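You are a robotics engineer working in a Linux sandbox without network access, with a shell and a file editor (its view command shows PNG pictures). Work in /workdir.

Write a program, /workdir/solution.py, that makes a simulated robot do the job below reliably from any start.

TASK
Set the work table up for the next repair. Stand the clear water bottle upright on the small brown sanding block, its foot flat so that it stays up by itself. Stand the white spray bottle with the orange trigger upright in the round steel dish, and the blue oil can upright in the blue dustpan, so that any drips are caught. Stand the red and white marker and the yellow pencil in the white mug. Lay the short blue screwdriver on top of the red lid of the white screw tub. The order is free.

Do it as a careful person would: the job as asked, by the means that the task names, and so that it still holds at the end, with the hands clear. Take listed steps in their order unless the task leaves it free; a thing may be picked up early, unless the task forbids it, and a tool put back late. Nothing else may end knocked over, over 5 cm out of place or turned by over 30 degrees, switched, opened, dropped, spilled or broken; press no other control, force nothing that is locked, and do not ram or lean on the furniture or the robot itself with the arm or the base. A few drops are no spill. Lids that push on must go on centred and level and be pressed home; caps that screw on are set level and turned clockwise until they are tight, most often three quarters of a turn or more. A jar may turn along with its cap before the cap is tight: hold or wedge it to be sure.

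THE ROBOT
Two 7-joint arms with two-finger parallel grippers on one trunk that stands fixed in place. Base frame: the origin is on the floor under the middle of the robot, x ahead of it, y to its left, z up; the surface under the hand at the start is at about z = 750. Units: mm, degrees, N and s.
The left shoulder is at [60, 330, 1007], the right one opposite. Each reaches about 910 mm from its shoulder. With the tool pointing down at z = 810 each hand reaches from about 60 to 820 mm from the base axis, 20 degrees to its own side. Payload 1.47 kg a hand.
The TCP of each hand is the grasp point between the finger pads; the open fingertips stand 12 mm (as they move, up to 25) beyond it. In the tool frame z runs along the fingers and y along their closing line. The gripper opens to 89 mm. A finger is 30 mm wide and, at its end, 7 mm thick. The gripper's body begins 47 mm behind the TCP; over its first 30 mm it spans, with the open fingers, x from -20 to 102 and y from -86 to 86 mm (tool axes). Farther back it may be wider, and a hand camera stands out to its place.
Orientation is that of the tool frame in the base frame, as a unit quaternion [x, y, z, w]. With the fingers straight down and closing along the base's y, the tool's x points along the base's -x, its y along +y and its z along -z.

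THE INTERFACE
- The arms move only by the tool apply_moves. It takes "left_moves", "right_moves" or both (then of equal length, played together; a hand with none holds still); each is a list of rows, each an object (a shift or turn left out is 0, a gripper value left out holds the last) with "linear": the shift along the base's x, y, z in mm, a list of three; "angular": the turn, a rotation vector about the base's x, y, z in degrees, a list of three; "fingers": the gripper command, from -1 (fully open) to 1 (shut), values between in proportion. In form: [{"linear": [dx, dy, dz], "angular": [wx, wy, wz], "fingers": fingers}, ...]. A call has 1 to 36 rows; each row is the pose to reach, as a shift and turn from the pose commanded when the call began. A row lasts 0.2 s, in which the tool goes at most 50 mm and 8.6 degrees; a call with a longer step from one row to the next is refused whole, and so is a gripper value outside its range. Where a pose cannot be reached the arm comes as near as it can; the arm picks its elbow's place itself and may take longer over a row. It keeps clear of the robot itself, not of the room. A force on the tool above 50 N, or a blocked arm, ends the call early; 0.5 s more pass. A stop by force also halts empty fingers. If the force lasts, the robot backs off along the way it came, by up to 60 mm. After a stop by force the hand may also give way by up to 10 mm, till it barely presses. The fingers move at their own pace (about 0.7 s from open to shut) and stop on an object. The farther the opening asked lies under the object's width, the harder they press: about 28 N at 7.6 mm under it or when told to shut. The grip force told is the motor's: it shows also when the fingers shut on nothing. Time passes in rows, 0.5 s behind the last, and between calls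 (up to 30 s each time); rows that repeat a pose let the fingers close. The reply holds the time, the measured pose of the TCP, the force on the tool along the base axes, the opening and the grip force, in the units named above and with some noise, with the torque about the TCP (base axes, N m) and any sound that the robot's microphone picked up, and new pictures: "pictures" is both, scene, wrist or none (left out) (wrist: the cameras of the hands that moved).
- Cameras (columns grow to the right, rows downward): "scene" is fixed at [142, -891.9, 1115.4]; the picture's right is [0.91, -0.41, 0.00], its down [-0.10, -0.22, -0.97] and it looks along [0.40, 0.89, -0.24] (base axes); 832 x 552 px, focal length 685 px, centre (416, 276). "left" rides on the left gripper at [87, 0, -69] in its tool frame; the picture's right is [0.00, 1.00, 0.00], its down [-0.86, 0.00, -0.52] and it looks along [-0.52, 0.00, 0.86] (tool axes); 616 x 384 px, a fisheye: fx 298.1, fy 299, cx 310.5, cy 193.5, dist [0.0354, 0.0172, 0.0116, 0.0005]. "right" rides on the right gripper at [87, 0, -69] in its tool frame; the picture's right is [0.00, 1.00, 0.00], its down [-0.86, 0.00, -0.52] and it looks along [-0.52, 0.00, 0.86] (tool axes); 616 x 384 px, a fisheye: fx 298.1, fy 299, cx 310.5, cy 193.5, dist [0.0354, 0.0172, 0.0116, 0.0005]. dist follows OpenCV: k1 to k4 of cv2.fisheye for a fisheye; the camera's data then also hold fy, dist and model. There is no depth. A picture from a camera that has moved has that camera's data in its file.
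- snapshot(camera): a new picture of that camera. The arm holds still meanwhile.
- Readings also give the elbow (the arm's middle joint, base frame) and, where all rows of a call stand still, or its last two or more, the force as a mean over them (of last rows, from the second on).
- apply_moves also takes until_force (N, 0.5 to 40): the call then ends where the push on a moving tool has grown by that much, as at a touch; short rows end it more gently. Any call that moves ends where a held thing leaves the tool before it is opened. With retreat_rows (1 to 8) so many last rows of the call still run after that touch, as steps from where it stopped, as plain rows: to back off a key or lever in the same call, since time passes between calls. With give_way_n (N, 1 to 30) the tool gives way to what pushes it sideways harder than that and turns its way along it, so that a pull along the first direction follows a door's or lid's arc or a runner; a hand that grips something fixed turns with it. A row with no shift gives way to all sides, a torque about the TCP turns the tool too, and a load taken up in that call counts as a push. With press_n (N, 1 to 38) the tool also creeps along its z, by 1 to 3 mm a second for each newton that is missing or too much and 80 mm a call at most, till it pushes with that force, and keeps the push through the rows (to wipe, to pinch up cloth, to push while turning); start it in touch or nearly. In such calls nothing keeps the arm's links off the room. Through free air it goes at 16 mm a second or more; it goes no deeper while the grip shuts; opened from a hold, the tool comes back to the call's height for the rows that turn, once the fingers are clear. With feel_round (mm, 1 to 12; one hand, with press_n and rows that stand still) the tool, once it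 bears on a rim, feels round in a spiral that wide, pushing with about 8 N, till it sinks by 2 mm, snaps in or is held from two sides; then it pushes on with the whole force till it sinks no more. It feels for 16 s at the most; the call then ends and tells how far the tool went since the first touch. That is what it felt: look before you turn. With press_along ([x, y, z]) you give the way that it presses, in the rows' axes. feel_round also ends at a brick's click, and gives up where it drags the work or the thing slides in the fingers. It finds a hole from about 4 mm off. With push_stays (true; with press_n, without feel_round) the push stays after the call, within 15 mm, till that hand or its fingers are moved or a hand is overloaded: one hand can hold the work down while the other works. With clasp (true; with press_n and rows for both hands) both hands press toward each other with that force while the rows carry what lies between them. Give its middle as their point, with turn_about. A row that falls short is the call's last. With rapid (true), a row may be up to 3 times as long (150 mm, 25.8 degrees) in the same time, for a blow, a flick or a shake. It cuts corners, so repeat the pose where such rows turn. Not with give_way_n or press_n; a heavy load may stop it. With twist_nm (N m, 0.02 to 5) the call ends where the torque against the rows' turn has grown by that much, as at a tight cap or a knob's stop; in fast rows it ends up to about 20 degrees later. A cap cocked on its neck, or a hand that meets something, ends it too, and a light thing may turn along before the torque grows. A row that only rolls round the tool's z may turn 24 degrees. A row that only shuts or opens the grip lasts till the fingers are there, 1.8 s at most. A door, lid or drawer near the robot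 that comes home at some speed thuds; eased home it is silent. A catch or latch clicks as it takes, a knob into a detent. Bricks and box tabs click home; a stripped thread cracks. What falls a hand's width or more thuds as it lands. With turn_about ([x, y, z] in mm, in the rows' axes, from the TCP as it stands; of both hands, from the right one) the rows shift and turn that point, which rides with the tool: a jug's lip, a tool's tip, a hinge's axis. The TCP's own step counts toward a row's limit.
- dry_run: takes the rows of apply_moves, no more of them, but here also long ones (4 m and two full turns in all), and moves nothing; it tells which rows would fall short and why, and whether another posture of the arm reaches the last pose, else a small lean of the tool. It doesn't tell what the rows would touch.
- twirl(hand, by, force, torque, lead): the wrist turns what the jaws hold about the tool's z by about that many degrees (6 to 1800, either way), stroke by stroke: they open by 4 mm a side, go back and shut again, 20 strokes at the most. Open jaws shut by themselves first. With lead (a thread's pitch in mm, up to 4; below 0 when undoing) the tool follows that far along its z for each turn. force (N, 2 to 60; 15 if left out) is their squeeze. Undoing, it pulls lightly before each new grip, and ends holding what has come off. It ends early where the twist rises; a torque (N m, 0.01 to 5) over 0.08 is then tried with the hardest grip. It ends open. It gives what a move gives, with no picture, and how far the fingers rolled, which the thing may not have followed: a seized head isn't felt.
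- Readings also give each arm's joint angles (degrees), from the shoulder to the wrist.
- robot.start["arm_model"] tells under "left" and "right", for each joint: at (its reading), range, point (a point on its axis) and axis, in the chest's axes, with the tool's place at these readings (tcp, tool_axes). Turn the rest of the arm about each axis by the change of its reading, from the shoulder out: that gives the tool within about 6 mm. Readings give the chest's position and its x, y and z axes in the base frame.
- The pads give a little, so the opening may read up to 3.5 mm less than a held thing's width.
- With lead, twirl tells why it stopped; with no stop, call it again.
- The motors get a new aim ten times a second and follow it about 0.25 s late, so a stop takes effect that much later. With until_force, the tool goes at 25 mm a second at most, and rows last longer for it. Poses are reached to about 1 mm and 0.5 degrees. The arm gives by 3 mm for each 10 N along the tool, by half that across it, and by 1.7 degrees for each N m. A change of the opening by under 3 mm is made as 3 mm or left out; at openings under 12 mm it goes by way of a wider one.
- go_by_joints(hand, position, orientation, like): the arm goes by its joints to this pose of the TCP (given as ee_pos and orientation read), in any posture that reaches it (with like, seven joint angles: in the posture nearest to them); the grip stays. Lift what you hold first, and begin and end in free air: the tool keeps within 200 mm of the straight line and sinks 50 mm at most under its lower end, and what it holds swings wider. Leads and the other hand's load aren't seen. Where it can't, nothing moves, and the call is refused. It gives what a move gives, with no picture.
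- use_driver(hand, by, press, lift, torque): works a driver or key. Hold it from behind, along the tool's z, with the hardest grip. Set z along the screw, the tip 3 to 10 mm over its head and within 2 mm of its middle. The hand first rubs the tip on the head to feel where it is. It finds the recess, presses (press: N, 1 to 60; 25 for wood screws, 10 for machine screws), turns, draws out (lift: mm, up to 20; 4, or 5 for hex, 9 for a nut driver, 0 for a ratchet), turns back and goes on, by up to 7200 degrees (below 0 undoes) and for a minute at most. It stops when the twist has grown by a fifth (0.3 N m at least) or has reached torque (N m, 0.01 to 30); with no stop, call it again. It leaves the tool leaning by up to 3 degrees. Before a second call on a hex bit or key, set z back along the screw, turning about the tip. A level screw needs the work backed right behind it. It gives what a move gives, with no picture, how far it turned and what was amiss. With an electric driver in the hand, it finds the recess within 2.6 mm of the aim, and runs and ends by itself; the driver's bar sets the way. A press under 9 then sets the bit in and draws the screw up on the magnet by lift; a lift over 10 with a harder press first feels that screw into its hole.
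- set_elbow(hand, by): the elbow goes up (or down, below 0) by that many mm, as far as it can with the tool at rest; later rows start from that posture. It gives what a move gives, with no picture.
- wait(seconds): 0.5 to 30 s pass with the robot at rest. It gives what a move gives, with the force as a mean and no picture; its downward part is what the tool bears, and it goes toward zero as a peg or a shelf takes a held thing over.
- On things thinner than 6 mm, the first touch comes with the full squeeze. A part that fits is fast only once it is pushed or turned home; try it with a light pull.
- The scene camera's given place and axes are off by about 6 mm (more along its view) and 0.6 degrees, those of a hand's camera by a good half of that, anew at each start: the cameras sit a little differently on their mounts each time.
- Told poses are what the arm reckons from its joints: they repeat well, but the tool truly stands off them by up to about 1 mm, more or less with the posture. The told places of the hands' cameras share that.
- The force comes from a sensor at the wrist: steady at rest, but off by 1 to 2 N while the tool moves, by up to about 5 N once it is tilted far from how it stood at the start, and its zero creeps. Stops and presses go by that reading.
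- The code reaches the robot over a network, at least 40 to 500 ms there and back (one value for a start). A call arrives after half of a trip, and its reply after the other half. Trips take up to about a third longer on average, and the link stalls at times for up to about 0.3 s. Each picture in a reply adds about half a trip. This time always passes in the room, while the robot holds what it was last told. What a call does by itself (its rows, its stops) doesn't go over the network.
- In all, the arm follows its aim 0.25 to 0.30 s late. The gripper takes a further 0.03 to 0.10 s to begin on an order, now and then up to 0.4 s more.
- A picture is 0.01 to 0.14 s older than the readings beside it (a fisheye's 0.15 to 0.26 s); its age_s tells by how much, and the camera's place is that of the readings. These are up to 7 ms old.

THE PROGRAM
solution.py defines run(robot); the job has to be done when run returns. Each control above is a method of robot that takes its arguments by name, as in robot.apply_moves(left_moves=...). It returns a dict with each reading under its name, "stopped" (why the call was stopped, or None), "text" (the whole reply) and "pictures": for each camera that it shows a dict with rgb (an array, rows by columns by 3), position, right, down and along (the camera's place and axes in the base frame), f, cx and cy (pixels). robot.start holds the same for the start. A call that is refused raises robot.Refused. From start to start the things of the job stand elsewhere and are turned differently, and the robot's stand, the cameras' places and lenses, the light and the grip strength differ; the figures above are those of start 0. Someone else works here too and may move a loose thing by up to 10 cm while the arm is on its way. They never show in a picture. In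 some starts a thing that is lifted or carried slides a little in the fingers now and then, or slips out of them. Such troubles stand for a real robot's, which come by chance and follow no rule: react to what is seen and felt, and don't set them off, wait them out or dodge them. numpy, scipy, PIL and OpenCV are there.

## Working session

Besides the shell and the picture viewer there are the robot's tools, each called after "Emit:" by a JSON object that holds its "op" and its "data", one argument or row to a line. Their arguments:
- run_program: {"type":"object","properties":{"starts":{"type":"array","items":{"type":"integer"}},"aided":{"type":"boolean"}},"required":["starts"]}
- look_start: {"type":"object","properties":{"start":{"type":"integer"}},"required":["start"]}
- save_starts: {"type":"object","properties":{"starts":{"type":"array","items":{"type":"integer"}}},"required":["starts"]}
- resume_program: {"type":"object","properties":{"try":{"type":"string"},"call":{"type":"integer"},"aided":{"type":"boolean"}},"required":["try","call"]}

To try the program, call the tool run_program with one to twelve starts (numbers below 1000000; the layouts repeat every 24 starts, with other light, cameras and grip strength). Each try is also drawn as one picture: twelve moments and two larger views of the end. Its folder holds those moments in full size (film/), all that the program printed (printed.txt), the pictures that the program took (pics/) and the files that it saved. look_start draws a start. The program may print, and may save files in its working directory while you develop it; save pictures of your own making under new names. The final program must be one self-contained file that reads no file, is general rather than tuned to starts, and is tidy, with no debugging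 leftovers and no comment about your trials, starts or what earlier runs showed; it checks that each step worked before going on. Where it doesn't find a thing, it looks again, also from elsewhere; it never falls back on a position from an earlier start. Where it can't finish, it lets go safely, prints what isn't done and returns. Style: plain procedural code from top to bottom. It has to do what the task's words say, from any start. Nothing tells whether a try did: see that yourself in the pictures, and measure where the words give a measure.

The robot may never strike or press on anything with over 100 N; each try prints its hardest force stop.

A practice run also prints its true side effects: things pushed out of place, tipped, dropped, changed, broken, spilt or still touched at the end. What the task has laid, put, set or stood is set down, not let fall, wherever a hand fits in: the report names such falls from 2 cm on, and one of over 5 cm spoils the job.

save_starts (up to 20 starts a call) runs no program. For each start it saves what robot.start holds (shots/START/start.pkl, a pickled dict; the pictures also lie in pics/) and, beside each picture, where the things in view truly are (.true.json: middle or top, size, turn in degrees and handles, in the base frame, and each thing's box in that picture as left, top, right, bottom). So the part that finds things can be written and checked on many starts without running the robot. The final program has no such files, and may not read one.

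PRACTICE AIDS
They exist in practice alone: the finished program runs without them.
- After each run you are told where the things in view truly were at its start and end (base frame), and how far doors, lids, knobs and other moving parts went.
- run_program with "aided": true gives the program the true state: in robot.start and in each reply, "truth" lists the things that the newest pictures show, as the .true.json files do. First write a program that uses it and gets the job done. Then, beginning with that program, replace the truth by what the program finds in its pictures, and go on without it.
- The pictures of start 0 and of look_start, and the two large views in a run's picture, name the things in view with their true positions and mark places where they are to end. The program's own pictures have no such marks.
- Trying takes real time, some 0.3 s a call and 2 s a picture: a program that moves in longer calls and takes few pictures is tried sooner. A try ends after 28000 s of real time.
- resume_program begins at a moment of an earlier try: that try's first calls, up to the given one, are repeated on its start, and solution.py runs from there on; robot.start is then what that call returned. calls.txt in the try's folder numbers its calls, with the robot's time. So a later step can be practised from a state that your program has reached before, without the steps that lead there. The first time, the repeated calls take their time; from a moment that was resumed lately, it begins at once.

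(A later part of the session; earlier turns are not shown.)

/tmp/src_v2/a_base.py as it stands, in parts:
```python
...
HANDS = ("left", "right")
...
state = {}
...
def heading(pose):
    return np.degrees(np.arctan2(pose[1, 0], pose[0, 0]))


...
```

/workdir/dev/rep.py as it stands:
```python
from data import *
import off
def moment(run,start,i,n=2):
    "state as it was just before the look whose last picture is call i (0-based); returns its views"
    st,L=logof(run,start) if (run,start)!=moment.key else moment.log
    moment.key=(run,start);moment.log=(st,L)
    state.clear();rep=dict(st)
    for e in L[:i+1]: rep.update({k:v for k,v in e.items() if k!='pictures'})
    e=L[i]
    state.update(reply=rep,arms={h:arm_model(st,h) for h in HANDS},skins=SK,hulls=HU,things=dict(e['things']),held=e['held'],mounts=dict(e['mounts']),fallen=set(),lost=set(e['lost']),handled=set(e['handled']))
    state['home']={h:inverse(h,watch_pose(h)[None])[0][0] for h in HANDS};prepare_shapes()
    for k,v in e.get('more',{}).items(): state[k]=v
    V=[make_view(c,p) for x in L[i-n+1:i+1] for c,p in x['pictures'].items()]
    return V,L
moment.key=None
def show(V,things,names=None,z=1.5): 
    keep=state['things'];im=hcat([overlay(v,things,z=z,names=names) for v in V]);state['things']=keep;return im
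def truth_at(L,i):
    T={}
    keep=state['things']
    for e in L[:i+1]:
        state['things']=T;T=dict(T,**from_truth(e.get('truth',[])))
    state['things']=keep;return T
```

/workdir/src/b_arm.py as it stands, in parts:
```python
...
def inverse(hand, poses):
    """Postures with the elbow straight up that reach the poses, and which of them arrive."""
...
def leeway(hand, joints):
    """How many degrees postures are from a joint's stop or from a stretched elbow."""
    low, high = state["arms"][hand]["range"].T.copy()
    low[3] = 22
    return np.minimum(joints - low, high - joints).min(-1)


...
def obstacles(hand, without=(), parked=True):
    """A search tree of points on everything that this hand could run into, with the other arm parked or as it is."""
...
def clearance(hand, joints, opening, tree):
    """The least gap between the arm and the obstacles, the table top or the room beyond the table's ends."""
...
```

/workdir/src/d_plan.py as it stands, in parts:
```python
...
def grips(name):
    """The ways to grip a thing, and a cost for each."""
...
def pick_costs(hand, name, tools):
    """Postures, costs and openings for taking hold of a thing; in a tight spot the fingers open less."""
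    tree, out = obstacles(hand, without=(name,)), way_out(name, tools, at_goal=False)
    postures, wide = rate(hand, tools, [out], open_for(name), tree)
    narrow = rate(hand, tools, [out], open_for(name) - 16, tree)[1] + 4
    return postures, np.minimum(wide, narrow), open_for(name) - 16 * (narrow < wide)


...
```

Emit:
{"op": "run_program", "data": {
  "starts": [16,7,12,3,20,9,22,1],
  "aided": true
}}

```text
start 16: the program ran to its end; ended at 328 s after 158 calls; force stops 0; side effects: none; picture: runs/013_start16/film.png
truly, at the start (base frame, mm): marker pen middle [372.0, -117.0, 759.0], turned -71.0 degrees; mug middle [618.0, 0.0, 797.0], turned 0.0 degrees; pencil middle [464.0, 17.0, 754.0], turned -22.0 degrees; oil can middle [682.0, 163.0, 843.0], turned 1.0 degrees; dustpan middle [660.0, -212.0, 782.0], turned -90.0 degrees; stubby screwdriver middle [479.0, 98.0, 765.0], turned -1.0 degrees; lid middle [760.0, -10.0, 816.0], turned -90.0 degrees; water bottle middle [400.0, -410.0, 856.0], turned -90.0 degrees; sanding block middle [360.0, -270.0, 765.0], turned -90.0 degrees; degreaser spray middle [389.0, 574.0, 885.0], turned -56.0 degrees; steel parts dish middle [419.0, 278.0, 771.0], turned 176.0 degrees; lid middle [400.0, -410.0, 960.0], turned -90.0 degrees; base plate middle [606.0, 353.0, 839.0], turned 5.0 degrees
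truly, at the end (base frame, mm): marker pen middle [617.0, 4.0, 821.0], turned 165.0 degrees; mug middle [618.0, 0.0, 797.0], turned 0.0 degrees; pencil middle [611.0, -16.0, 828.0], turned 143.0 degrees; oil can middle [652.0, -234.0, 846.0], turned -73.0 degrees; dustpan middle [660.0, -212.0, 782.0], turned -90.0 degrees; stubby screwdriver middle [479.0, 98.0, 765.0], turned -1.0 degrees; lid middle [760.0, -10.0, 816.0], turned -90.0 degrees; water bottle middle [400.0, -410.0, 856.0], turned -90.0 degrees; sanding block middle [360.0, -270.0, 765.0], turned -90.0 degrees; degreaser spray middle [389.0, 574.0, 885.0], turned -56.0 degrees; steel parts dish middle [419.0, 278.0, 771.0], turned 176.0 degrees; lid middle [400.0, -410.0, 960.0], turned -90.0 degrees; degreaser spray trigger middle [368.0, 604.0, 975.0], turned to -0.0 degrees (shut 0.0, open 20.0); base plate middle [606.0, 353.0, 839.0], turned 5.0 degrees; desk fan middle [697.0, 369.0, 841.0], turned 5.0 degrees
truly, parts that move: tilt joint turns from 0 (shut) to 45 (open) degrees: 13.6 at the start, 13.6 to 13.6 on the way, 13.6 at the end; speed dial turns from 0 (shut) to 120 (open) degrees: 0 at the start, 0 to 0 on the way, 0 at the end; degreaser spray trigger turns from 0 (shut) to 20 (open) degrees: -0 at the start, -0 to -0 on the way, -0 at the end; fan head turns from -40 (shut) to 40 (open) degrees: 30.7 at the start, 30.7 to 30.7 on the way, 30.7 at the end
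[29 37s] survey ([], '')
[29 37s] plan marker right 9
[45 93s]   ~slid marker pen [37.  0. 52.] -> [129.  24. 113.] [598.  10. 825.] tilt 87 open 25.5
[46 100s]   ~slid marker pen [129.  24. 113.] -> [123.  36. 128.] [617.   7. 822.] tilt 75 open 25.5
[47 103s] DROP marker 46/58 [581.  -6. 119.] open 0.0 [([617.0, 7.0, 822.0], 75, [754.0, 889.0])]
Trouble: the marker is not in the right hand (opening 0.0 mm).
[51 107s] update marker 0.04>0.66 95.0 146
[51 107s] plan pencil right 9
[66 134s]   ~slid pencil [29.  0. 64.] -> [-103.    3.  243.] [401. -49. 754.] tilt 36 open 16.1
[68 145s] DROP pencil 24/52 [526. 100. 119.] open 0.0 [([401.0, -49.0, 754.0], 36, [748.0, 759.0])]
Trouble: the pencil is not in the right hand (opening 0.0 mm).
[72 149s] update pencil 0.04>0.70 88.0 296
[72 149s] plan pencil left 12
[90 183s]   ~slid pencil [34. -1. 56.] -> [151. -13. 127.] [606. -27. 835.] tilt 68 open 16.1
[91 190s]   ~slid pencil [151. -13. 127.] -> [155.  -1. 135.] [611. -16. 828.] tilt 54 open 16.1
[92 193s] DROP pencil 51/56 [608. -15. 131.] open 0.0 [([611.0, -16.0, 828.0], 54, [756.0, 900.0])]
Trouble: the pencil is not in the left hand (opening 0.0 mm).
[101 205s] update pencil 0.00>1.18 67.0 296
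[101 205s] relay can left 7
[125 257s] plan can right 2
Done: all six things were seen in their places.
real 657 s, cpu 127, in calls 377

start 7: the program ran to its end; ended at 487 s after 207 calls; force stops 0; side effects: none; picture: runs/013_start7/film.png
truly, at the start (base frame, mm): marker pen middle [476.0, -135.0, 759.0], turned 65.0 degrees; mug middle [618.0, 50.0, 797.0], turned 0.0 degrees; pencil middle [376.0, 65.0, 754.0], turned -158.0 degrees; oil can middle [644.0, 195.0, 843.0], turned 159.0 degrees; dustpan middle [660.0, -162.0, 782.0], turned -90.0 degrees; stubby screwdriver middle [417.0, 150.0, 765.0], turned 0.0 degrees; lid middle [760.0, 40.0, 816.0], turned -90.0 degrees; water bottle middle [400.0, -360.0, 856.0], turned -90.0 degrees; sanding block middle [360.0, -220.0, 765.0], turned -90.0 degrees; degreaser spray middle [502.0, 453.0, 885.0], turned 13.0 degrees; steel parts dish middle [405.0, 258.0, 771.0], turned 176.0 degrees; degreaser spray trigger middle [466.0, 445.0, 975.0], turned to -0.0 degrees (shut 0.0, open 20.0); lid middle [400.0, -360.0, 960.0], turned -90.0 degrees; base plate middle [606.0, 403.0, 839.0], turned 5.0 degrees; desk fan middle [697.0, 419.0, 841.0], turned 5.0 degrees
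truly, at the end (base frame, mm): marker pen middle [586.0, 62.0, 822.0], turned -36.0 degrees; mug middle [618.0, 50.0, 797.0], turned 0.0 degrees; pencil middle [606.0, 30.0, 829.0], turned -96.0 degrees; oil can middle [660.0, -239.0, 847.0], turned 90.0 degrees; dustpan middle [660.0, -162.0, 782.0], turned -90.0 degrees; stubby screwdriver middle [417.0, 150.0, 765.0], turned -1.0 degrees; lid middle [760.0, 40.0, 816.0], turned -90.0 degrees; water bottle middle [400.0, -360.0, 856.0], turned -90.0 degrees; sanding block middle [360.0, -220.0, 765.0], turned -90.0 degrees; degreaser spray middle [502.0, 453.0, 885.0], turned 13.0 degrees; steel parts dish middle [405.0, 258.0, 771.0], turned 176.0 degrees; lid middle [400.0, -360.0, 960.0], turned -90.0 degrees; degreaser spray trigger middle [466.0, 445.0, 975.0], turned to -0.0 degrees (shut 0.0, open 20.0); base plate middle [606.0, 403.0, 839.0], turned 5.0 degrees; desk fan middle [697.0, 419.0, 841.0], turned 5.0 degrees
truly, parts that move: degreaser spray trigger turns from 0 (shut) to 20 (open) degrees: -0 at the start, -0 to -0 on the way, -0 at the end; speed dial turns from 0 (shut) to 120 (open) degrees: 0 at the start, 0 to 0 on the way, 0 at the end; tilt joint turns from 0 (shut) to 45 (open) degrees: 13.6 at the start, 13.6 to 13.6 on the way, 13.6 at the end
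[29 45s] survey ([], '')
[29 45s] plan marker left 18
[44 100s]   ~slid marker pen [37. -1. 51.] -> [ 60.  35. 195.] [524.   9. 760.] tilt 54 open 26.0
[46 110s] DROP marker 13/27 [518. -65.  96.] open 0.0 [([524.0, 9.0, 760.0], 54, [746.0, 774.0])]
Trouble: the marker is not in the left hand (opening 0.0 mm).
[50 115s] update marker 0.07>0.80 133.0 219
[50 115s] plan marker right 11
[67 156s]   ~slid marker pen [37. -0. 50.] -> [  3.   3. 116.] [490.  20. 760.] tilt 54 open 25.5
[69 166s] DROP marker 10/30 [462. 102.  40.] open 0.0 [([490.0, 20.0, 760.0], 54, [746.0, 774.0])]
Trouble: the marker is not in the right hand (opening 0.0 mm).
[73 171s] update marker 0.26>0.82 134.0 111
[73 171s] plan pencil left 5
[90 203s]   ~slid pencil [42.  1. 61.] -> [ -9.   4. 137.] [389.  29. 754.] tilt 0 open 16.0
[92 214s] DROP pencil 16/48 [493. -19.  47.] open 0.0 [([389.0, 29.0, 754.0], 0, [750.0, 758.0])]
Trouble: the pencil is not in the left hand (opening 0.0 mm).
[96 219s] update pencil 0.22>0.87 94.0 138
[96 219s] plan pencil right 5
[115 259s]   ~slid pencil [35. -1. 71.] -> [268.  -7.  72.] [456.  99. 755.] tilt 160 open 16.0
[117 270s] DROP pencil 41/52 [588.  40. 120.] open 0.0 [([456.0, 99.0, 754.0], 162, [749.0, 759.0])]
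Trouble: the pencil is not in the right hand (opening 0.0 mm).
[121 275s] update pencil 0.00>0.81 70.0 291
[121 275s] plan can right 5
[149 338s] plan marker right 12
[161 368s] aside marker [ -6. -19.   4.]
[177 403s] update marker 0.24>0.60 38.0 32
[177 403s] plan pencil right 27
[197 471s] touch pencil True [ 0.3 -0.   6.2]
[203 479s] update pencil 0.03>1.20 64.0 51
Done: all six things were seen in their places.
real 851 s, cpu 155, in calls 549

start 12: the program ran to its end; ended at 533 s after 269 calls; force stops 0; side effects: none; picture: runs/013_start12/film.png
truly, at the start (base frame, mm): marker pen middle [640.0, -116.0, 759.0], turned -15.0 degrees; mug middle [595.0, -4.0, 797.0], turned -27.0 degrees; pencil middle [374.0, -16.0, 754.0], turned 0.0 degrees; oil can middle [687.0, 161.0, 843.0], turned -163.0 degrees; dustpan middle [634.0, -313.0, 782.0], turned -7.0 degrees; stubby screwdriver middle [328.0, 92.0, 765.0], turned 56.0 degrees; lid middle [760.0, -10.0, 816.0], turned -90.0 degrees; water bottle middle [400.0, -410.0, 856.0], turned -90.0 degrees; sanding block middle [360.0, -270.0, 765.0], turned -90.0 degrees; degreaser spray middle [516.0, 468.0, 885.0], turned -82.0 degrees; steel parts dish middle [424.0, 278.0, 771.0], turned 159.0 degrees; lid middle [400.0, -410.0, 960.0], turned -90.0 degrees; degreaser spray trigger middle [511.0, 505.0, 975.0], turned to -0.0 degrees (shut 0.0, open 20.0); base plate middle [606.0, 353.0, 839.0], turned 5.0 degrees
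truly, at the end (base frame, mm): marker pen middle [591.0, -7.0, 822.0], turned 128.0 degrees; mug middle [595.0, -4.0, 797.0], turned -27.0 degrees; pencil middle [582.0, -17.0, 829.0], turned 131.0 degrees; oil can middle [706.0, -330.0, 847.0], turned 154.0 degrees; dustpan middle [634.0, -313.0, 782.0], turned -7.0 degrees; stubby screwdriver middle [328.0, 92.0, 765.0], turned 56.0 degrees; lid middle [760.0, -10.0, 816.0], turned -90.0 degrees; water bottle middle [400.0, -410.0, 856.0], turned -90.0 degrees; sanding block middle [360.0, -270.0, 765.0], turned -90.0 degrees; degreaser spray middle [516.0, 468.0, 885.0], turned -82.0 degrees; steel parts dish middle [424.0, 278.0, 771.0], turned 159.0 degrees; lid middle [400.0, -410.0, 960.0], turned -90.0 degrees; degreaser spray trigger middle [511.0, 505.0, 975.0], turned to -0.0 degrees (shut 0.0, open 20.0); base plate middle [606.0, 353.0, 839.0], turned 5.0 degrees; desk fan middle [697.0, 369.0, 841.0], turned 5.0 degrees
truly, parts that move: degreaser spray trigger turns from 0 (shut) to 20 (open) degrees: -0 at the start, -0 to -0 on the way, -0 at the end; speed dial turns from 0 (shut) to 120 (open) degrees: 0 at the start, 0 to 0 on the way, 0 at the end; tilt joint turns from 0 (shut) to 45 (open) degrees: 13.6 at the start, 13.6 to 13.6 on the way, 13.6 at the end; fan head turns from -40 (shut) to 40 (open) degrees: 30.7 at the start, 30.7 to 30.7 on the way, 30.7 at the end
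[29 36s] survey ([], '')
[29 36s] relay marker right 12
[51 100s] plan marker left 8
[69 132s]   ~slid marker pen [36.  1. 52.] -> [ 57. -20. 203.] [644.  53. 829.] tilt 88 open 25.6
[70 139s]   ~slid marker pen [ 57. -20. 203.] -> [ 46. -47. 331.] [740. 108. 759.] tilt 179 open 25.6
[71 142s] DROP marker 33/46 [551. -10. 120.] open 0.0 [([740.0, 108.0, 759.0], 179, [749.0, 768.0])]
Trouble: the marker is not in the left hand (opening 0.0 mm).
[104 192s] search marker 0.86
[104 192s] relay marker left 32
[116 247s] aside marker [20.  0.  4.]
[128 270s] plan pencil left 5
[144 295s]   ~slid pencil [35.  1. 57.] -> [139.  10. 141.] [581.  23. 828.] tilt 60 open 16.0
[146 305s] DROP pencil 38/46 [573.   7. 121.] open 0.0 [([581.0, 23.0, 828.0], 60, [755.0, 901.0])]
Trouble: the pencil is not in the left hand (opening 0.0 mm).
[150 310s] update pencil 0.11>1.12 75.0 286
[150 310s] plan can right 3
[180 365s] plan marker left 21
[197 398s]   ~slid marker pen [37. -0. 51.] -> [ 12.   3. 113.] [ 499. -109.  759.] tilt 179 open 25.6
[199 407s] DROP marker 15/46 [ 556. -158.   41.] open 0.0 [([499.0, -109.0, 759.0], 179, [749.0, 768.0])]
Trouble: the marker is not in the left hand (opening 0.0 mm).
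[203 412s] update marker 0.15>0.86 131.0 100
[203 412s] plan marker right 22
[224 466s] touch marker True [-0.5 -0.7 65.3]
[226 466s] not in place marker True seen [ -4.   4. 140.]
[233 489s] touch marker True [-0.  -0.3  4.1]
[239 496s] update marker 0.18>0.66 73.0 35
[244 503s] inspect: unseen pencil 0.00 44
[269 532s] search pencil 1.20
Done: all six things were seen in their places.
real 1003 s, cpu 217, in calls 617

start 3: the program ran to its end; ended at 435 s after 214 calls; force stops 0; side effects: none; picture: runs/013_start3/film.png
truly, at the start (base frame, mm): marker pen middle [451.0, -181.0, 759.0], turned 69.0 degrees; mug middle [618.0, 50.0, 797.0], turned 0.0 degrees; pencil middle [359.0, 54.0, 754.0], turned -152.0 degrees; oil can middle [689.0, 185.0, 843.0], turned 165.0 degrees; dustpan middle [660.0, -162.0, 782.0], turned -90.0 degrees; stubby screwdriver middle [375.0, 163.0, 765.0], turned 45.0 degrees; lid middle [760.0, 40.0, 816.0], turned -90.0 degrees; water bottle middle [400.0, -360.0, 856.0], turned -90.0 degrees; sanding block middle [360.0, -220.0, 765.0], turned -90.0 degrees; degreaser spray middle [335.0, 579.0, 885.0], turned 82.0 degrees; steel parts dish middle [400.0, 300.0, 771.0], turned -90.0 degrees; lid middle [400.0, -360.0, 960.0], turned -90.0 degrees; degreaser spray trigger middle [329.0, 542.0, 975.0], turned to -0.0 degrees (shut 0.0, open 20.0); base plate middle [606.0, 403.0, 839.0], turned 5.0 degrees; desk fan middle [697.0, 419.0, 841.0], turned 5.0 degrees
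truly, at the end (base frame, mm): marker pen middle [604.0, 66.0, 823.0], turned 85.0 degrees; mug middle [618.0, 50.0, 797.0], turned 0.0 degrees; pencil middle [594.0, 30.0, 830.0], turned -135.0 degrees; oil can middle [667.0, -236.0, 847.0], turned 108.0 degrees; dustpan middle [660.0, -162.0, 782.0], turned -90.0 degrees; stubby screwdriver middle [375.0, 163.0, 765.0], turned 45.0 degrees; lid middle [760.0, 40.0, 816.0], turned -90.0 degrees; water bottle middle [400.0, -360.0, 856.0], turned -90.0 degrees; sanding block middle [360.0, -220.0, 765.0], turned -90.0 degrees; degreaser spray middle [335.0, 579.0, 885.0], turned 82.0 degrees; steel parts dish middle [400.0, 300.0, 771.0], turned -90.0 degrees; lid middle [400.0, -360.0, 960.0], turned -90.0 degrees; degreaser spray trigger middle [329.0, 542.0, 975.0], turned to -0.0 degrees (shut 0.0, open 20.0); base plate middle [606.0, 403.0, 839.0], turned 5.0 degrees; desk fan middle [697.0, 419.0, 841.0], turned 5.0 degrees
truly, parts that move: degreaser spray trigger turns from 0 (shut) to 20 (open) degrees: -0 at the start, -0 to -0 on the way, -0 at the end; speed dial turns from 0 (shut) to 120 (open) degrees: 0 at the start, 0 to 0 on the way, 0 at the end; tilt joint turns from 0 (shut) to 45 (open) degrees: 13.6 at the start, 13.6 to 13.6 on the way, 13.6 at the end
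er left 17
[44 91s]   ~slid marker pen [37. -0. 51.] -> [ 33.   1. 106.] [ 469. -150.  759.] tilt 0 open 26.0
[46 98s] DROP marker 7/28 [ 448. -198.   40.] open 0.0 [([469.0, -150.0, 759.0], 0, [750.0, 768.0])]
Trouble: the marker is not in the left hand (opening 0.0 mm).
[50 103s] update marker 0.34>0.81 132.0 77
[50 103s] plan marker left 11
[64 126s]   ~slid marker pen [38. -0. 52.] -> [ 78.  49. 208.] [523.  31. 760.] tilt 126 open 26.0
[66 134s] DROP marker 13/26 [529. -51. 108.] open 0.0 [([523.0, 31.0, 760.0], 126, [745.0, 774.0])]
Trouble: the marker is not in the left hand (opening 0.0 mm).
[70 139s] update marker 0.09>0.79 122.0 248
[70 139s] plan pencil left 5
[85 166s]   ~moved marker pen [523.  31. 760.] -> [513.  29. 758.] tilt 174 yaw 102.0
[85 166s]   ~slid pencil [36. -0. 56.] -> [252.  44.  69.] [458.  12. 775.] tilt 10 open 16.4
[86 172s]   ~moved marker pen [513.  29. 758.] -> [509.  28. 758.] tilt 145 yaw 102.0
[86 172s]   ~slid pencil [252.  44.  69.] -> [267.  47.  68.] [448.   9. 763.] tilt 19 open 16.4
[87 175s] DROP pencil 18/26 [576.  40. 120.] open 0.0 [([448.0, 9.0, 763.0], 19, [747.0, 779.0])]
Trouble: the pencil is not in the left hand (opening 0.0 mm).
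[91 180s] update marker 0.16>0.73 58.0 16
[91 180s] update pencil 0.00>0.80 66.0 296
[91 180s] plan pencil left 4
[97 199s] update pencil 0.61>0.87 87.0 173
Trouble: the pencil has been moved.
[97 199s] plan can right 5
[127 263s] plan marker left 9
[140 294s] aside marker [26. 36.  4.]
[141 294s]   ~moved pencil [448.   9. 763.] -> [478.  34. 765.] tilt 19 yaw -156.0
[142 296s]   ~moved pencil [478.  34. 765.] -> [476.  34. 784.] tilt 26 yaw -155.0
[144 298s] update pencil 0.07>0.83 92.0 62
[145 298s]   ~moved pencil [476.  34. 784.] -> [454.  32. 754.] tilt 0 yaw -149.0
[148 315s] update pencil 0.25>0.80 46.0 65
[157 334s] update marker 0.37>0.80 73.0 33
[157 334s] plan pencil left 13
[174 364s]   ~slid pencil [34. -2. 70.] -> [100.  27. 253.] [563. 111. 775.] tilt 15 open 16.0
[175 371s]   ~slid pencil [100.  27. 253.] -> [113.  28. 269.] [563. 114. 754.] tilt 0 open 16.0
[176 374s] DROP pencil 34/50 [550.  26. 120.] open 0.0 [([563.0, 114.0, 754.0], 0, [750.0, 758.0])]
Trouble: the pencil is not in the left hand (opening 0.0 mm).
[180 379s] update pencil 0.02>0.80 75.0 343
[180 379s] plan pencil left 25
[201 420s] touch pencil True [ 0.6 -0.6  7.3]
[212 432s] update pencil 0.00>1.09 49.0 185
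Done: all six things were seen in their places.
real 825 s, cpu 156, in calls 511

start 20: the program ran to its end; ended at 400 s after 154 calls; force stops 0; side effects: none; picture: runs/013_start20/film.png
truly, at the start (base frame, mm): marker pen middle [315.0, -2.0, 759.0], turned 81.0 degrees; mug middle [618.0, 50.0, 797.0], turned 0.0 degrees; pencil middle [412.0, 162.0, 754.0], turned -23.0 degrees; oil can middle [621.0, 191.0, 843.0], turned 6.0 degrees; dustpan middle [607.0, -270.0, 782.0], turned 86.0 degrees; stubby screwdriver middle [407.0, 91.0, 765.0], turned 5.0 degrees; lid middle [760.0, 40.0, 816.0], turned -90.0 degrees; water bottle middle [400.0, -360.0, 856.0], turned -90.0 degrees; sanding block middle [360.0, -220.0, 765.0], turned -90.0 degrees; degreaser spray middle [367.0, 489.0, 885.0], turned 73.0 degrees; steel parts dish middle [371.0, 311.0, 771.0], turned 85.0 degrees; lid middle [400.0, -360.0, 960.0], turned -90.0 degrees; degreaser spray trigger middle [357.0, 453.0, 975.0], turned to -0.0 degrees (shut 0.0, open 20.0)
truly, at the end (base frame, mm): marker pen middle [549.0, 47.0, 817.0], turned 73.0 degrees; mug middle [618.0, 50.0, 797.0], turned 0.0 degrees; pencil middle [603.0, 31.0, 828.0], turned 107.0 degrees; oil can middle [604.0, -233.0, 847.0], turned 141.0 degrees; dustpan middle [607.0, -270.0, 782.0], turned 86.0 degrees; stubby screwdriver middle [407.0, 91.0, 765.0], turned 5.0 degrees; lid middle [760.0, 40.0, 816.0], turned -90.0 degrees; water bottle middle [400.0, -360.0, 856.0], turned -90.0 degrees; sanding block middle [360.0, -220.0, 765.0], turned -90.0 degrees; degreaser spray middle [367.0, 489.0, 885.0], turned 73.0 degrees; steel parts dish middle [371.0, 311.0, 771.0], turned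 85.0 degrees; lid middle [400.0, -360.0, 960.0], turned -90.0 degrees; degreaser spray trigger middle [357.0, 453.0, 975.0], turned to -0.0 degrees (shut 0.0, open 20.0); base plate middle [606.0, 403.0, 839.0], turned 5.0 degrees; desk fan middle [697.0, 419.0, 841.0], turned 5.0 degrees
truly, parts that move: degreaser spray trigger turns from 0 (shut) to 20 (open) degrees: -0 at the start, -0 to -0 on the way, -0 at the end; speed dial turns from 0 (shut) to 120 (open) degrees: 0 at the start, 0 to 0 on the way, 0 at the end; tilt joint turns from 0 (shut) to 45 (open) degrees: 13.6 at the start, 13.6 to 13.6 on the way, 13.6 at the end
[29 43s] survey (['pan 6/-0'], '')
[29 43s] plan marker left 12
[45 100s]   ~slid marker pen [36.  2. 50.] -> [137.  10. 117.] [549.  47. 818.] tilt 90 open 25.6
[47 110s] DROP marker 42/56 [560.  48. 120.] open 0.0 [([549.0, 47.0, 817.0], 90, [750.0, 885.0])]
Trouble: the marker is not in the left hand (opening 0.0 mm).
[51 115s] update marker 0.15>0.50 51.0 278
[51 115s] no plan marker
[51 115s] plan pencil right 15
[70 166s]   ~slid pencil [34. -0. 55.] -> [-15. -42. 155.] [442. 129. 754.] tilt 144 open 16.0
[72 182s] DROP pencil 11/30 [509.  15.  48.] open 0.0 [([442.0, 129.0, 754.0], 144, [748.0, 759.0])]
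Trouble: the pencil is not in the right hand (opening 0.0 mm).
[76 187s] update pencil 0.00>0.87 74.0 164
[76 187s] plan pencil right 6
[90 234s]   ~slid pencil [33. -2. 56.] -> [169.   2. 108.] [603.  31. 828.] tilt 54 open 16.0
[92 252s] DROP pencil 26/30 [597.  58. 132.] open 0.0 [([603.0, 31.0, 828.0], 54, [756.0, 899.0])]
Trouble: the pencil is not in the right hand (opening 0.0 mm).
[96 256s] update pencil 0.02>1.23 69.0 298
[96 256s] plan can left 9
[115 312s] carried can 56 elbow 33.9
[152 369s] search marker 0.48
Done: all six things were seen in their places.
real 755 s, cpu 188, in calls 396

start 9: the program ran to its end; ended at 399 s after 235 calls; force stops 0; side effects: none; picture: runs/013_start9/film.png
truly, at the start (base frame, mm): marker pen middle [400.0, -46.0, 759.0], turned 25.0 degrees; mug middle [668.0, 50.0, 797.0], turned 0.0 degrees; pencil middle [552.0, 101.0, 754.0], turned -77.0 degrees; oil can middle [710.0, 194.0, 843.0], turned -173.0 degrees; dustpan middle [710.0, -162.0, 782.0], turned -90.0 degrees; stubby screwdriver middle [384.0, 111.0, 765.0], turned -54.0 degrees; lid middle [810.0, 40.0, 816.0], turned -90.0 degrees; water bottle middle [450.0, -360.0, 856.0], turned -90.0 degrees; sanding block middle [410.0, -220.0, 765.0], turned -90.0 degrees; degreaser spray middle [522.0, 521.0, 885.0], turned 114.0 degrees; steel parts dish middle [425.0, 321.0, 771.0], turned -61.0 degrees; lid middle [450.0, -360.0, 960.0], turned -90.0 degrees; degreaser spray trigger middle [537.0, 487.0, 975.0], turned to -0.0 degrees (shut 0.0, open 20.0); base plate middle [656.0, 403.0, 839.0], turned 5.0 degrees; desk fan middle [747.0, 419.0, 841.0], turned 5.0 degrees
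truly, at the end (base frame, mm): marker pen middle [773.0, 126.0, 759.0], turned -151.0 degrees; mug middle [668.0, 50.0, 797.0], turned 0.0 degrees; pencil middle [646.0, 32.0, 827.0], turned 77.0 degrees; oil can middle [718.0, -239.0, 847.0], turned 105.0 degrees; dustpan middle [710.0, -162.0, 782.0], turned -90.0 degrees; stubby screwdriver middle [384.0, 111.0, 765.0], turned -54.0 degrees; lid middle [810.0, 40.0, 816.0], turned -90.0 degrees; water bottle middle [450.0, -360.0, 856.0], turned -90.0 degrees; sanding block middle [410.0, -220.0, 765.0], turned -90.0 degrees; degreaser spray middle [522.0, 521.0, 885.0], turned 114.0 degrees; steel parts dish middle [425.0, 321.0, 771.0], turned -61.0 degrees; lid middle [450.0, -360.0, 960.0], turned -90.0 degrees; degreaser spray trigger middle [537.0, 487.0, 975.0], turned to -0.0 degrees (shut 0.0, open 20.0); base plate middle [656.0, 403.0, 839.0], turned 5.0 degrees
truly, parts that move: degreaser spray trigger turns from 0 (shut) to 20 (open) degrees: -0 at the start, -0 to -0 on the way, -0 at the end; tilt joint turns from 0 (shut) to 45 (open) degrees: 13.6 at the start, 13.6 to 13.6 on the way, 13.6 at the end; speed dial turns from 0 (shut) to 120 (open) degrees: 0 at the start, 0 to 0 on the way, 0 at the end
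[29 41s] survey ([], '')
[29 41s] plan marker left 8
[44 90s]   ~slid marker pen [37. -1. 52.] -> [ 77. -42. 219.] [741. 107. 813.] tilt 137 open 25.8
[45 97s]   ~slid marker pen [ 77. -42. 219.] -> [102. -55. 277.] [773. 126. 759.] tilt 144 open 25.8
[46 100s] DROP marker 20/28 [637.  41. 121.] open 0.0 [([773.0, 126.0, 759.0], 144, [745.0, 773.0])]
Trouble: the marker is not in the left hand (opening 0.0 mm).
[50 105s] update marker 0.05>0.55 108.0 265
[50 105s] no plan marker
[50 105s] plan pencil left 5
[56 122s] update marker 0.30>0.70 89.0 23
[67 144s]   ~slid pencil [36. -0. 56.] -> [168. -13. 114.] [646.  32. 827.] tilt 77 open 16.0
[69 155s] DROP pencil 31/32 [657.  55. 133.] open 0.0 [([646.0, 32.0, 827.0], 77, [755.0, 899.0])]
Trouble: the pencil is not in the left hand (opening 0.0 mm).
[77 166s] update pencil 0.01>1.02 66.0 299
[77 166s] plan can right 3
[133 263s] search marker 0.85
[133 263s] no plan marker
[158 309s] no plan marker
[183 339s] no plan marker
[208 370s] no plan marker
Not done: the marker is not known to be at the mug.
real 733 s, cpu 135, in calls 448

start 22: the program ran to its end; ended at 349 s after 179 calls; force stops 0; side effects: none; picture: runs/013_start22/film.png
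truly, at the start (base frame, mm): marker pen middle [400.0, -16.0, 759.0], turned -9.0 degrees; mug middle [606.0, 61.0, 797.0], turned -76.0 degrees; pencil middle [500.0, 137.0, 754.0], turned 110.0 degrees; oil can middle [680.0, 274.0, 843.0], turned -163.0 degrees; dustpan middle [672.0, -201.0, 782.0], turned 176.0 degrees; stubby screwdriver middle [336.0, 190.0, 765.0], turned 161.0 degrees; lid middle [760.0, 90.0, 816.0], turned -90.0 degrees; water bottle middle [400.0, -310.0, 856.0], turned -90.0 degrees; sanding block middle [360.0, -170.0, 765.0], turned -90.0 degrees; degreaser spray middle [497.0, 562.0, 885.0], turned 107.0 degrees; steel parts dish middle [477.0, 330.0, 771.0], turned -100.0 degrees; lid middle [400.0, -310.0, 960.0], turned -90.0 degrees; degreaser spray trigger middle [508.0, 526.0, 975.0], turned to -0.0 degrees (shut 0.0, open 20.0); screw middle [593.0, 511.0, 900.0], turned 5.0 degrees; base plate middle [606.0, 453.0, 839.0], turned 5.0 degrees; desk fan middle [697.0, 469.0, 841.0], turned 5.0 degrees
truly, at the end (base frame, mm): marker pen middle [613.0, 93.0, 822.0], turned -123.0 degrees; mug middle [606.0, 61.0, 797.0], turned -76.0 degrees; pencil middle [580.0, 72.0, 830.0], turned -130.0 degrees; oil can middle [648.0, -200.0, 846.0], turned 176.0 degrees; dustpan middle [672.0, -201.0, 782.0], turned 176.0 degrees; stubby screwdriver middle [336.0, 190.0, 765.0], turned 161.0 degrees; lid middle [760.0, 90.0, 816.0], turned -90.0 degrees; water bottle middle [400.0, -310.0, 856.0], turned -90.0 degrees; sanding block middle [360.0, -170.0, 765.0], turned -90.0 degrees; degreaser spray middle [497.0, 562.0, 885.0], turned 107.0 degrees; steel parts dish middle [477.0, 330.0, 771.0], turned -100.0 degrees; lid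 middle [400.0, -310.0, 960.0], turned -90.0 degrees; degreaser spray trigger middle [508.0, 526.0, 975.0], turned to -0.0 degrees (shut 0.0, open 20.0); base plate middle [606.0, 453.0, 839.0], turned 5.0 degrees; desk fan middle [697.0, 469.0, 841.0], turned 5.0 degrees
truly, parts that move: degreaser spray trigger turns from 0 (shut) to 20 (open) degrees: -0 at the start, -0 to -0 on the way, -0 at the end; speed dial turns from 0 (shut) to 120 (open) degrees: 0 at the start, 0 to 0 on the way, 0 at the end; tilt joint turns from 0 (shut) to 45 (open) degrees: 13.6 at the start, 13.6 to 13.6 on the way, 13.6 at the end
[29 40s] survey ([], '')
[29 40s] plan marker right 9
[44 89s]   ~slid marker pen [37.  0. 51.] -> [  1.  -7. 136.] [449. -14. 759.] tilt 0 open 25.6
[46 99s] DROP marker 21/48 [492.  73.  40.] open 0.0 [([449.0, -14.0, 759.0], 0, [750.0, 768.0])]
Trouble: the marker is not in the right hand (opening 0.0 mm).
[50 104s] update marker 0.13>0.80 129.0 147
[50 104s] plan marker left 8
[67 133s]   ~slid marker pen [36.  1. 51.] -> [ -0.   1. 106.] [479. -33. 759.] tilt 0 open 25.6
[69 142s] DROP marker 16/52 [564. -12.  42.] open 0.0 [([479.0, -33.0, 759.0], 0, [750.0, 768.0])]
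Trouble: the marker is not in the left hand (opening 0.0 mm).
[73 147s] update marker 0.12>0.83 131.0 96
[73 147s] plan pencil left 9
[88 171s]   ~slid pencil [42. -1. 61.] -> [  7.  -3. 115.] [489. 125. 754.] tilt 0 open 16.0
[90 178s] DROP pencil 8/30 [498.  28.  36.] open 0.0 [([489.0, 125.0, 754.0], 0, [750.0, 758.0])]
Trouble: the pencil is not in the left hand (opening 0.0 mm).
[94 183s] update pencil 0.33>0.86 88.0 192
[94 183s] plan pencil left 8
[108 202s]   ~slid pencil [42. -1. 62.] -> [168.   7. 109.] [585.  69. 829.] tilt 107 open 16.0
[110 214s] DROP pencil 28/30 [607.  84. 132.] open 0.0 [([585.0, 69.0, 829.0], 107, [756.0, 901.0])]
Trouble: the pencil is not in the left hand (opening 0.0 mm).
[119 225s] update pencil 0.04>1.15 61.0 164
[119 225s] plan can left 3
[147 282s] plan marker left 22
[174 340s] update marker 0.22>0.72 67.0 33
Done: all six things were seen in their places.
real 659 s, cpu 123, in calls 385

start 1: the program ran to its end; ended at 473 s after 195 calls; force stops 0; side effects: none; picture: runs/013_start1/film.png
truly, at the start (base frame, mm): marker pen middle [411.0, -108.0, 759.0], turned -158.0 degrees; mug middle [668.0, 50.0, 797.0], turned 0.0 degrees; pencil middle [507.0, 45.0, 754.0], turned 136.0 degrees; oil can middle [726.0, 215.0, 843.0], turned 157.0 degrees; dustpan middle [697.0, -273.0, 782.0], turned 12.0 degrees; stubby screwdriver middle [489.0, 177.0, 765.0], turned -165.0 degrees; lid middle [810.0, 40.0, 816.0], turned -90.0 degrees; water bottle middle [450.0, -360.0, 856.0], turned -90.0 degrees; sanding block middle [410.0, -220.0, 765.0], turned -90.0 degrees; degreaser spray middle [541.0, 599.0, 885.0], turned -176.0 degrees; steel parts dish middle [510.0, 447.0, 771.0], turned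 155.0 degrees; lid middle [450.0, -360.0, 960.0], turned -90.0 degrees; base plate middle [656.0, 403.0, 839.0], turned 5.0 degrees; degreaser spray trigger middle [577.0, 602.0, 975.0], turned to -0.0 degrees (shut 0.0, open 20.0); desk fan middle [747.0, 419.0, 841.0], turned 5.0 degrees
truly, at the end (base frame, mm): marker pen middle [637.0, 61.0, 822.0], turned -32.0 degrees; mug middle [669.0, 51.0, 797.0], turned -2.0 degrees; pencil middle [658.0, 76.0, 833.0], turned 29.0 degrees; oil can middle [743.0, -288.0, 847.0], turned 84.0 degrees; dustpan middle [697.0, -273.0, 782.0], turned 12.0 degrees; stubby screwdriver middle [489.0, 177.0, 765.0], turned -165.0 degrees; lid middle [810.0, 40.0, 816.0], turned -90.0 degrees; water bottle middle [450.0, -360.0, 856.0], turned -90.0 degrees; sanding block middle [410.0, -220.0, 765.0], turned -90.0 degrees; degreaser spray middle [541.0, 599.0, 885.0], turned -176.0 degrees; steel parts dish middle [510.0, 447.0, 771.0], turned 155.0 degrees; lid middle [450.0, -360.0, 960.0], turned -90.0 degrees; degreaser spray trigger middle [577.0, 602.0, 975.0], turned to -0.0 degrees (shut 0.0, open 20.0); base plate middle [656.0, 403.0, 839.0], turned 5.0 degrees
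truly, parts that move: degreaser spray trigger turns from 0 (shut) to 20 (open) degrees: -0 at the start, -0 to -0 on the way, -0 at the end; tilt joint turns from 0 (shut) to 45 (open) degrees: 13.6 at the start, 13.6 to 13.6 on the way, 13.6 at the end; speed dial turns from 0 (shut) to 120 (open) degrees: 0 at the start, 0 to 0 on the way, 0 at the end; fan head turns from -40 (shut) to 40 (open) degrees: 30.7 at the start, 30.7 to 30.7 on the way, 30.7 at the end
[29 50s] survey ([], '')
[29 50s] plan marker left 7
[45 108s]   ~slid marker pen [38.  1. 52.] -> [ 48.   3. 128.] [489. -68. 759.] tilt 0 open 25.5
[47 118s] DROP marker 10/28 [454. -95.  46.] open 0.0 [([489.0, -68.0, 759.0], 0, [750.0, 768.0])]
Trouble: the marker is not in the left hand (opening 0.0 mm).
[51 123s] update marker 0.16>0.83 130.0 119
[51 123s] plan marker left 10
[67 164s]   ~slid marker pen [36. -0. 51.] -> [ 42.  77. 177.] [485.  44. 764.] tilt 19 open 25.9
[69 178s] DROP marker 27/48 [565. -42.  63.] open 0.0 [([485.0, 44.0, 764.0], 19, [747.0, 781.0])]
Trouble: the marker is not in the left hand (opening 0.0 mm).
Trouble: the left arm fell short of its aim.
[71 182s] plan pencil right 6
[80 199s] update marker 0.05>0.77 49.0 214
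[87 220s] aside pencil [-65. -47.   4.]
[88 220s]   ~moved marker pen [485.  44. 764.] -> [424.  -3. 767.] tilt 31 yaw 85.0
[89 223s]   ~moved marker pen [424.  -3. 767.] -> [418.  -6. 793.] tilt 32 yaw 83.0
[91 226s] update marker 0.01>0.75 128.0 116
[92 226s]   ~moved marker pen [418.  -6. 793.] -> [415.  -5. 798.] tilt 44 yaw 84.0
[93 236s]   ~moved marker pen [415.  -5. 798.] -> [395. -35. 760.] tilt 36 yaw 105.0
[93 236s]   ~slid pencil [44.  0. 62.] -> [173.   1. 150.] [633.  48. 843.] tilt 88 open 15.9
[94 243s]   ~slid pencil [173.   1. 150.] -> [180. -34. 166.] [667.  59. 829.] tilt 71 open 15.9
[95 247s] DROP pencil 32/43 [634.  47. 170.] open 0.0 [([667.0, 59.0, 829.0], 71, [756.0, 901.0])]
Trouble: the pencil is not in the right hand (opening 0.0 mm).
[99 252s] update marker 0.06>0.68 43.0 88
[99 252s] update pencil 0.00>1.28 76.0 336
[99 252s] plan can right 13
[156 378s] plan marker right 22
[175 424s] touch marker True [-0.7 -0.5 54.9]
[177 424s] not in place marker True seen [  3.  -5. 130.]
[190 462s] update marker 0.12>0.60 35.0 37
[195 472s] update pencil 0.22>1.35 57.0 32
Done: all six things were seen in their places.
real 794 s, cpu 149, in calls 480
```

```bash
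cd /workdir/dev; cat > /tmp/a.py <<'E'
import sys; sys.path.insert(0,'/workdir/dev')
from rep import *
V,L=moment('013',20,50)
im1=show(V,L[51]['things'],names=['marker'],z=1)
print(L[51]['things']['marker'].round(2), L[-1]['things']['marker'].round(2))
V,L=moment('013',9,132,1)
state['things']=L[133]['things']
for n,p in state['things'].items(): print(n,p[:3,3].round(),round(heading(p)))
ways,costs=grips('marker')
for h in HANDS:
    tools=state['things']['marker']@ways
    j,ok=inverse(h,tools);tree=obstacles(h,without=('marker',))
    print(h,'ok',ok.astype(int));print(' lee',leeway(h,j).round());print(' clr',clearance(h,j,30,tree).round())
    print(' cost',pick_costs(h,'marker',tools)[1].round())
V,L=moment('013',9,49)
cv2.imwrite('o.png',np.vstack([im1,show(V,L[51]['things'],names=['marker'],z=1)])[:,:,::-1])
E
OMP_NUM_THREADS=1 python /tmp/a.py
```

```text
[[ -0.3   1.    0.  564.3]
 [ -1.   -0.3   0.  103.9]
 [  0.    0.    1.  750. ]
 [  0.    0.    0.    1. ]] [[  0.4  -0.3  -0.9 580.4]
 [ -0.2  -0.9   0.3  32.5]
 [ -0.9   0.1  -0.4 825.5]
 [  0.    0.    0.    1. ]]
tub [811.  39. 750.] 0
pan [ 710. -220.  750.] -90
block [ 410. -222.  750.] -90
can [ 711. -212.  756.] 105
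bottle [ 450. -362.  750.] 9
marker [773. 127. 750.] -150
pencil [647.  34. 831.] 75
spray [520. 523. 750.] 115
mug [650.  49. 750.] 0
dish [425. 321. 750.] 0
screwdriver [384. 110. 750.] -53
fan [655. 403. 750.] 5
left ok [0 0 0 1 1 1 0 0 0 1 1 1 0 0 0 1 0 0 0 1 0 0 0 1 1 0 1 1 1 0 1 1]
 lee [-18. -19. -21.  58.  63.  64. -18. -19. -20.  57.  62.  64. -13. -19. -13.  35. -12. -18. -12.  43.  -6. -17.  -6.  50.   6. -17.   5.  55.  28. -16.  27.  60.]
 clr [ 52.  49.  37. -18. -26. -27.  51.  52.  40. -18. -24. -25.  18.  52.  22.  -7.   3.  50.   9. -14.  -9.  38.  -4. -16. -13.  23. -13. -18. -11.   7.  -4. -18.]
 cost [inf inf inf inf inf inf inf inf inf inf inf inf inf inf inf inf inf inf inf inf inf inf inf inf inf inf inf inf inf inf inf inf]
right ok [0 0 0 1 1 1 0 0 0 1 1 1 0 0 0 0 0 0 0 0 0 0 0 0 0 0 0 1 0 0 0 1]
 lee [-22. -22. -22.  37.  51.  54. -22. -22. -22.  33.  48.  53. -18. -22. -18. -10. -17. -22. -17.  -5. -16. -21. -16.   7. -15. -21. -15.  28. -14. -20. -14.  43.]
 clr [-17. -28. -19. -18. -26. -27. -18. -28. -19. -18. -24. -25. -11. -23. -11. -21. -12. -27. -12. -20. -14. -27. -14. -20. -16. -24. -16. -18. -17. -20. -17. -18.]
 cost [inf inf inf inf inf inf inf inf inf inf inf inf inf inf inf inf inf inf inf inf inf inf inf inf inf inf inf inf inf inf inf inf]
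```

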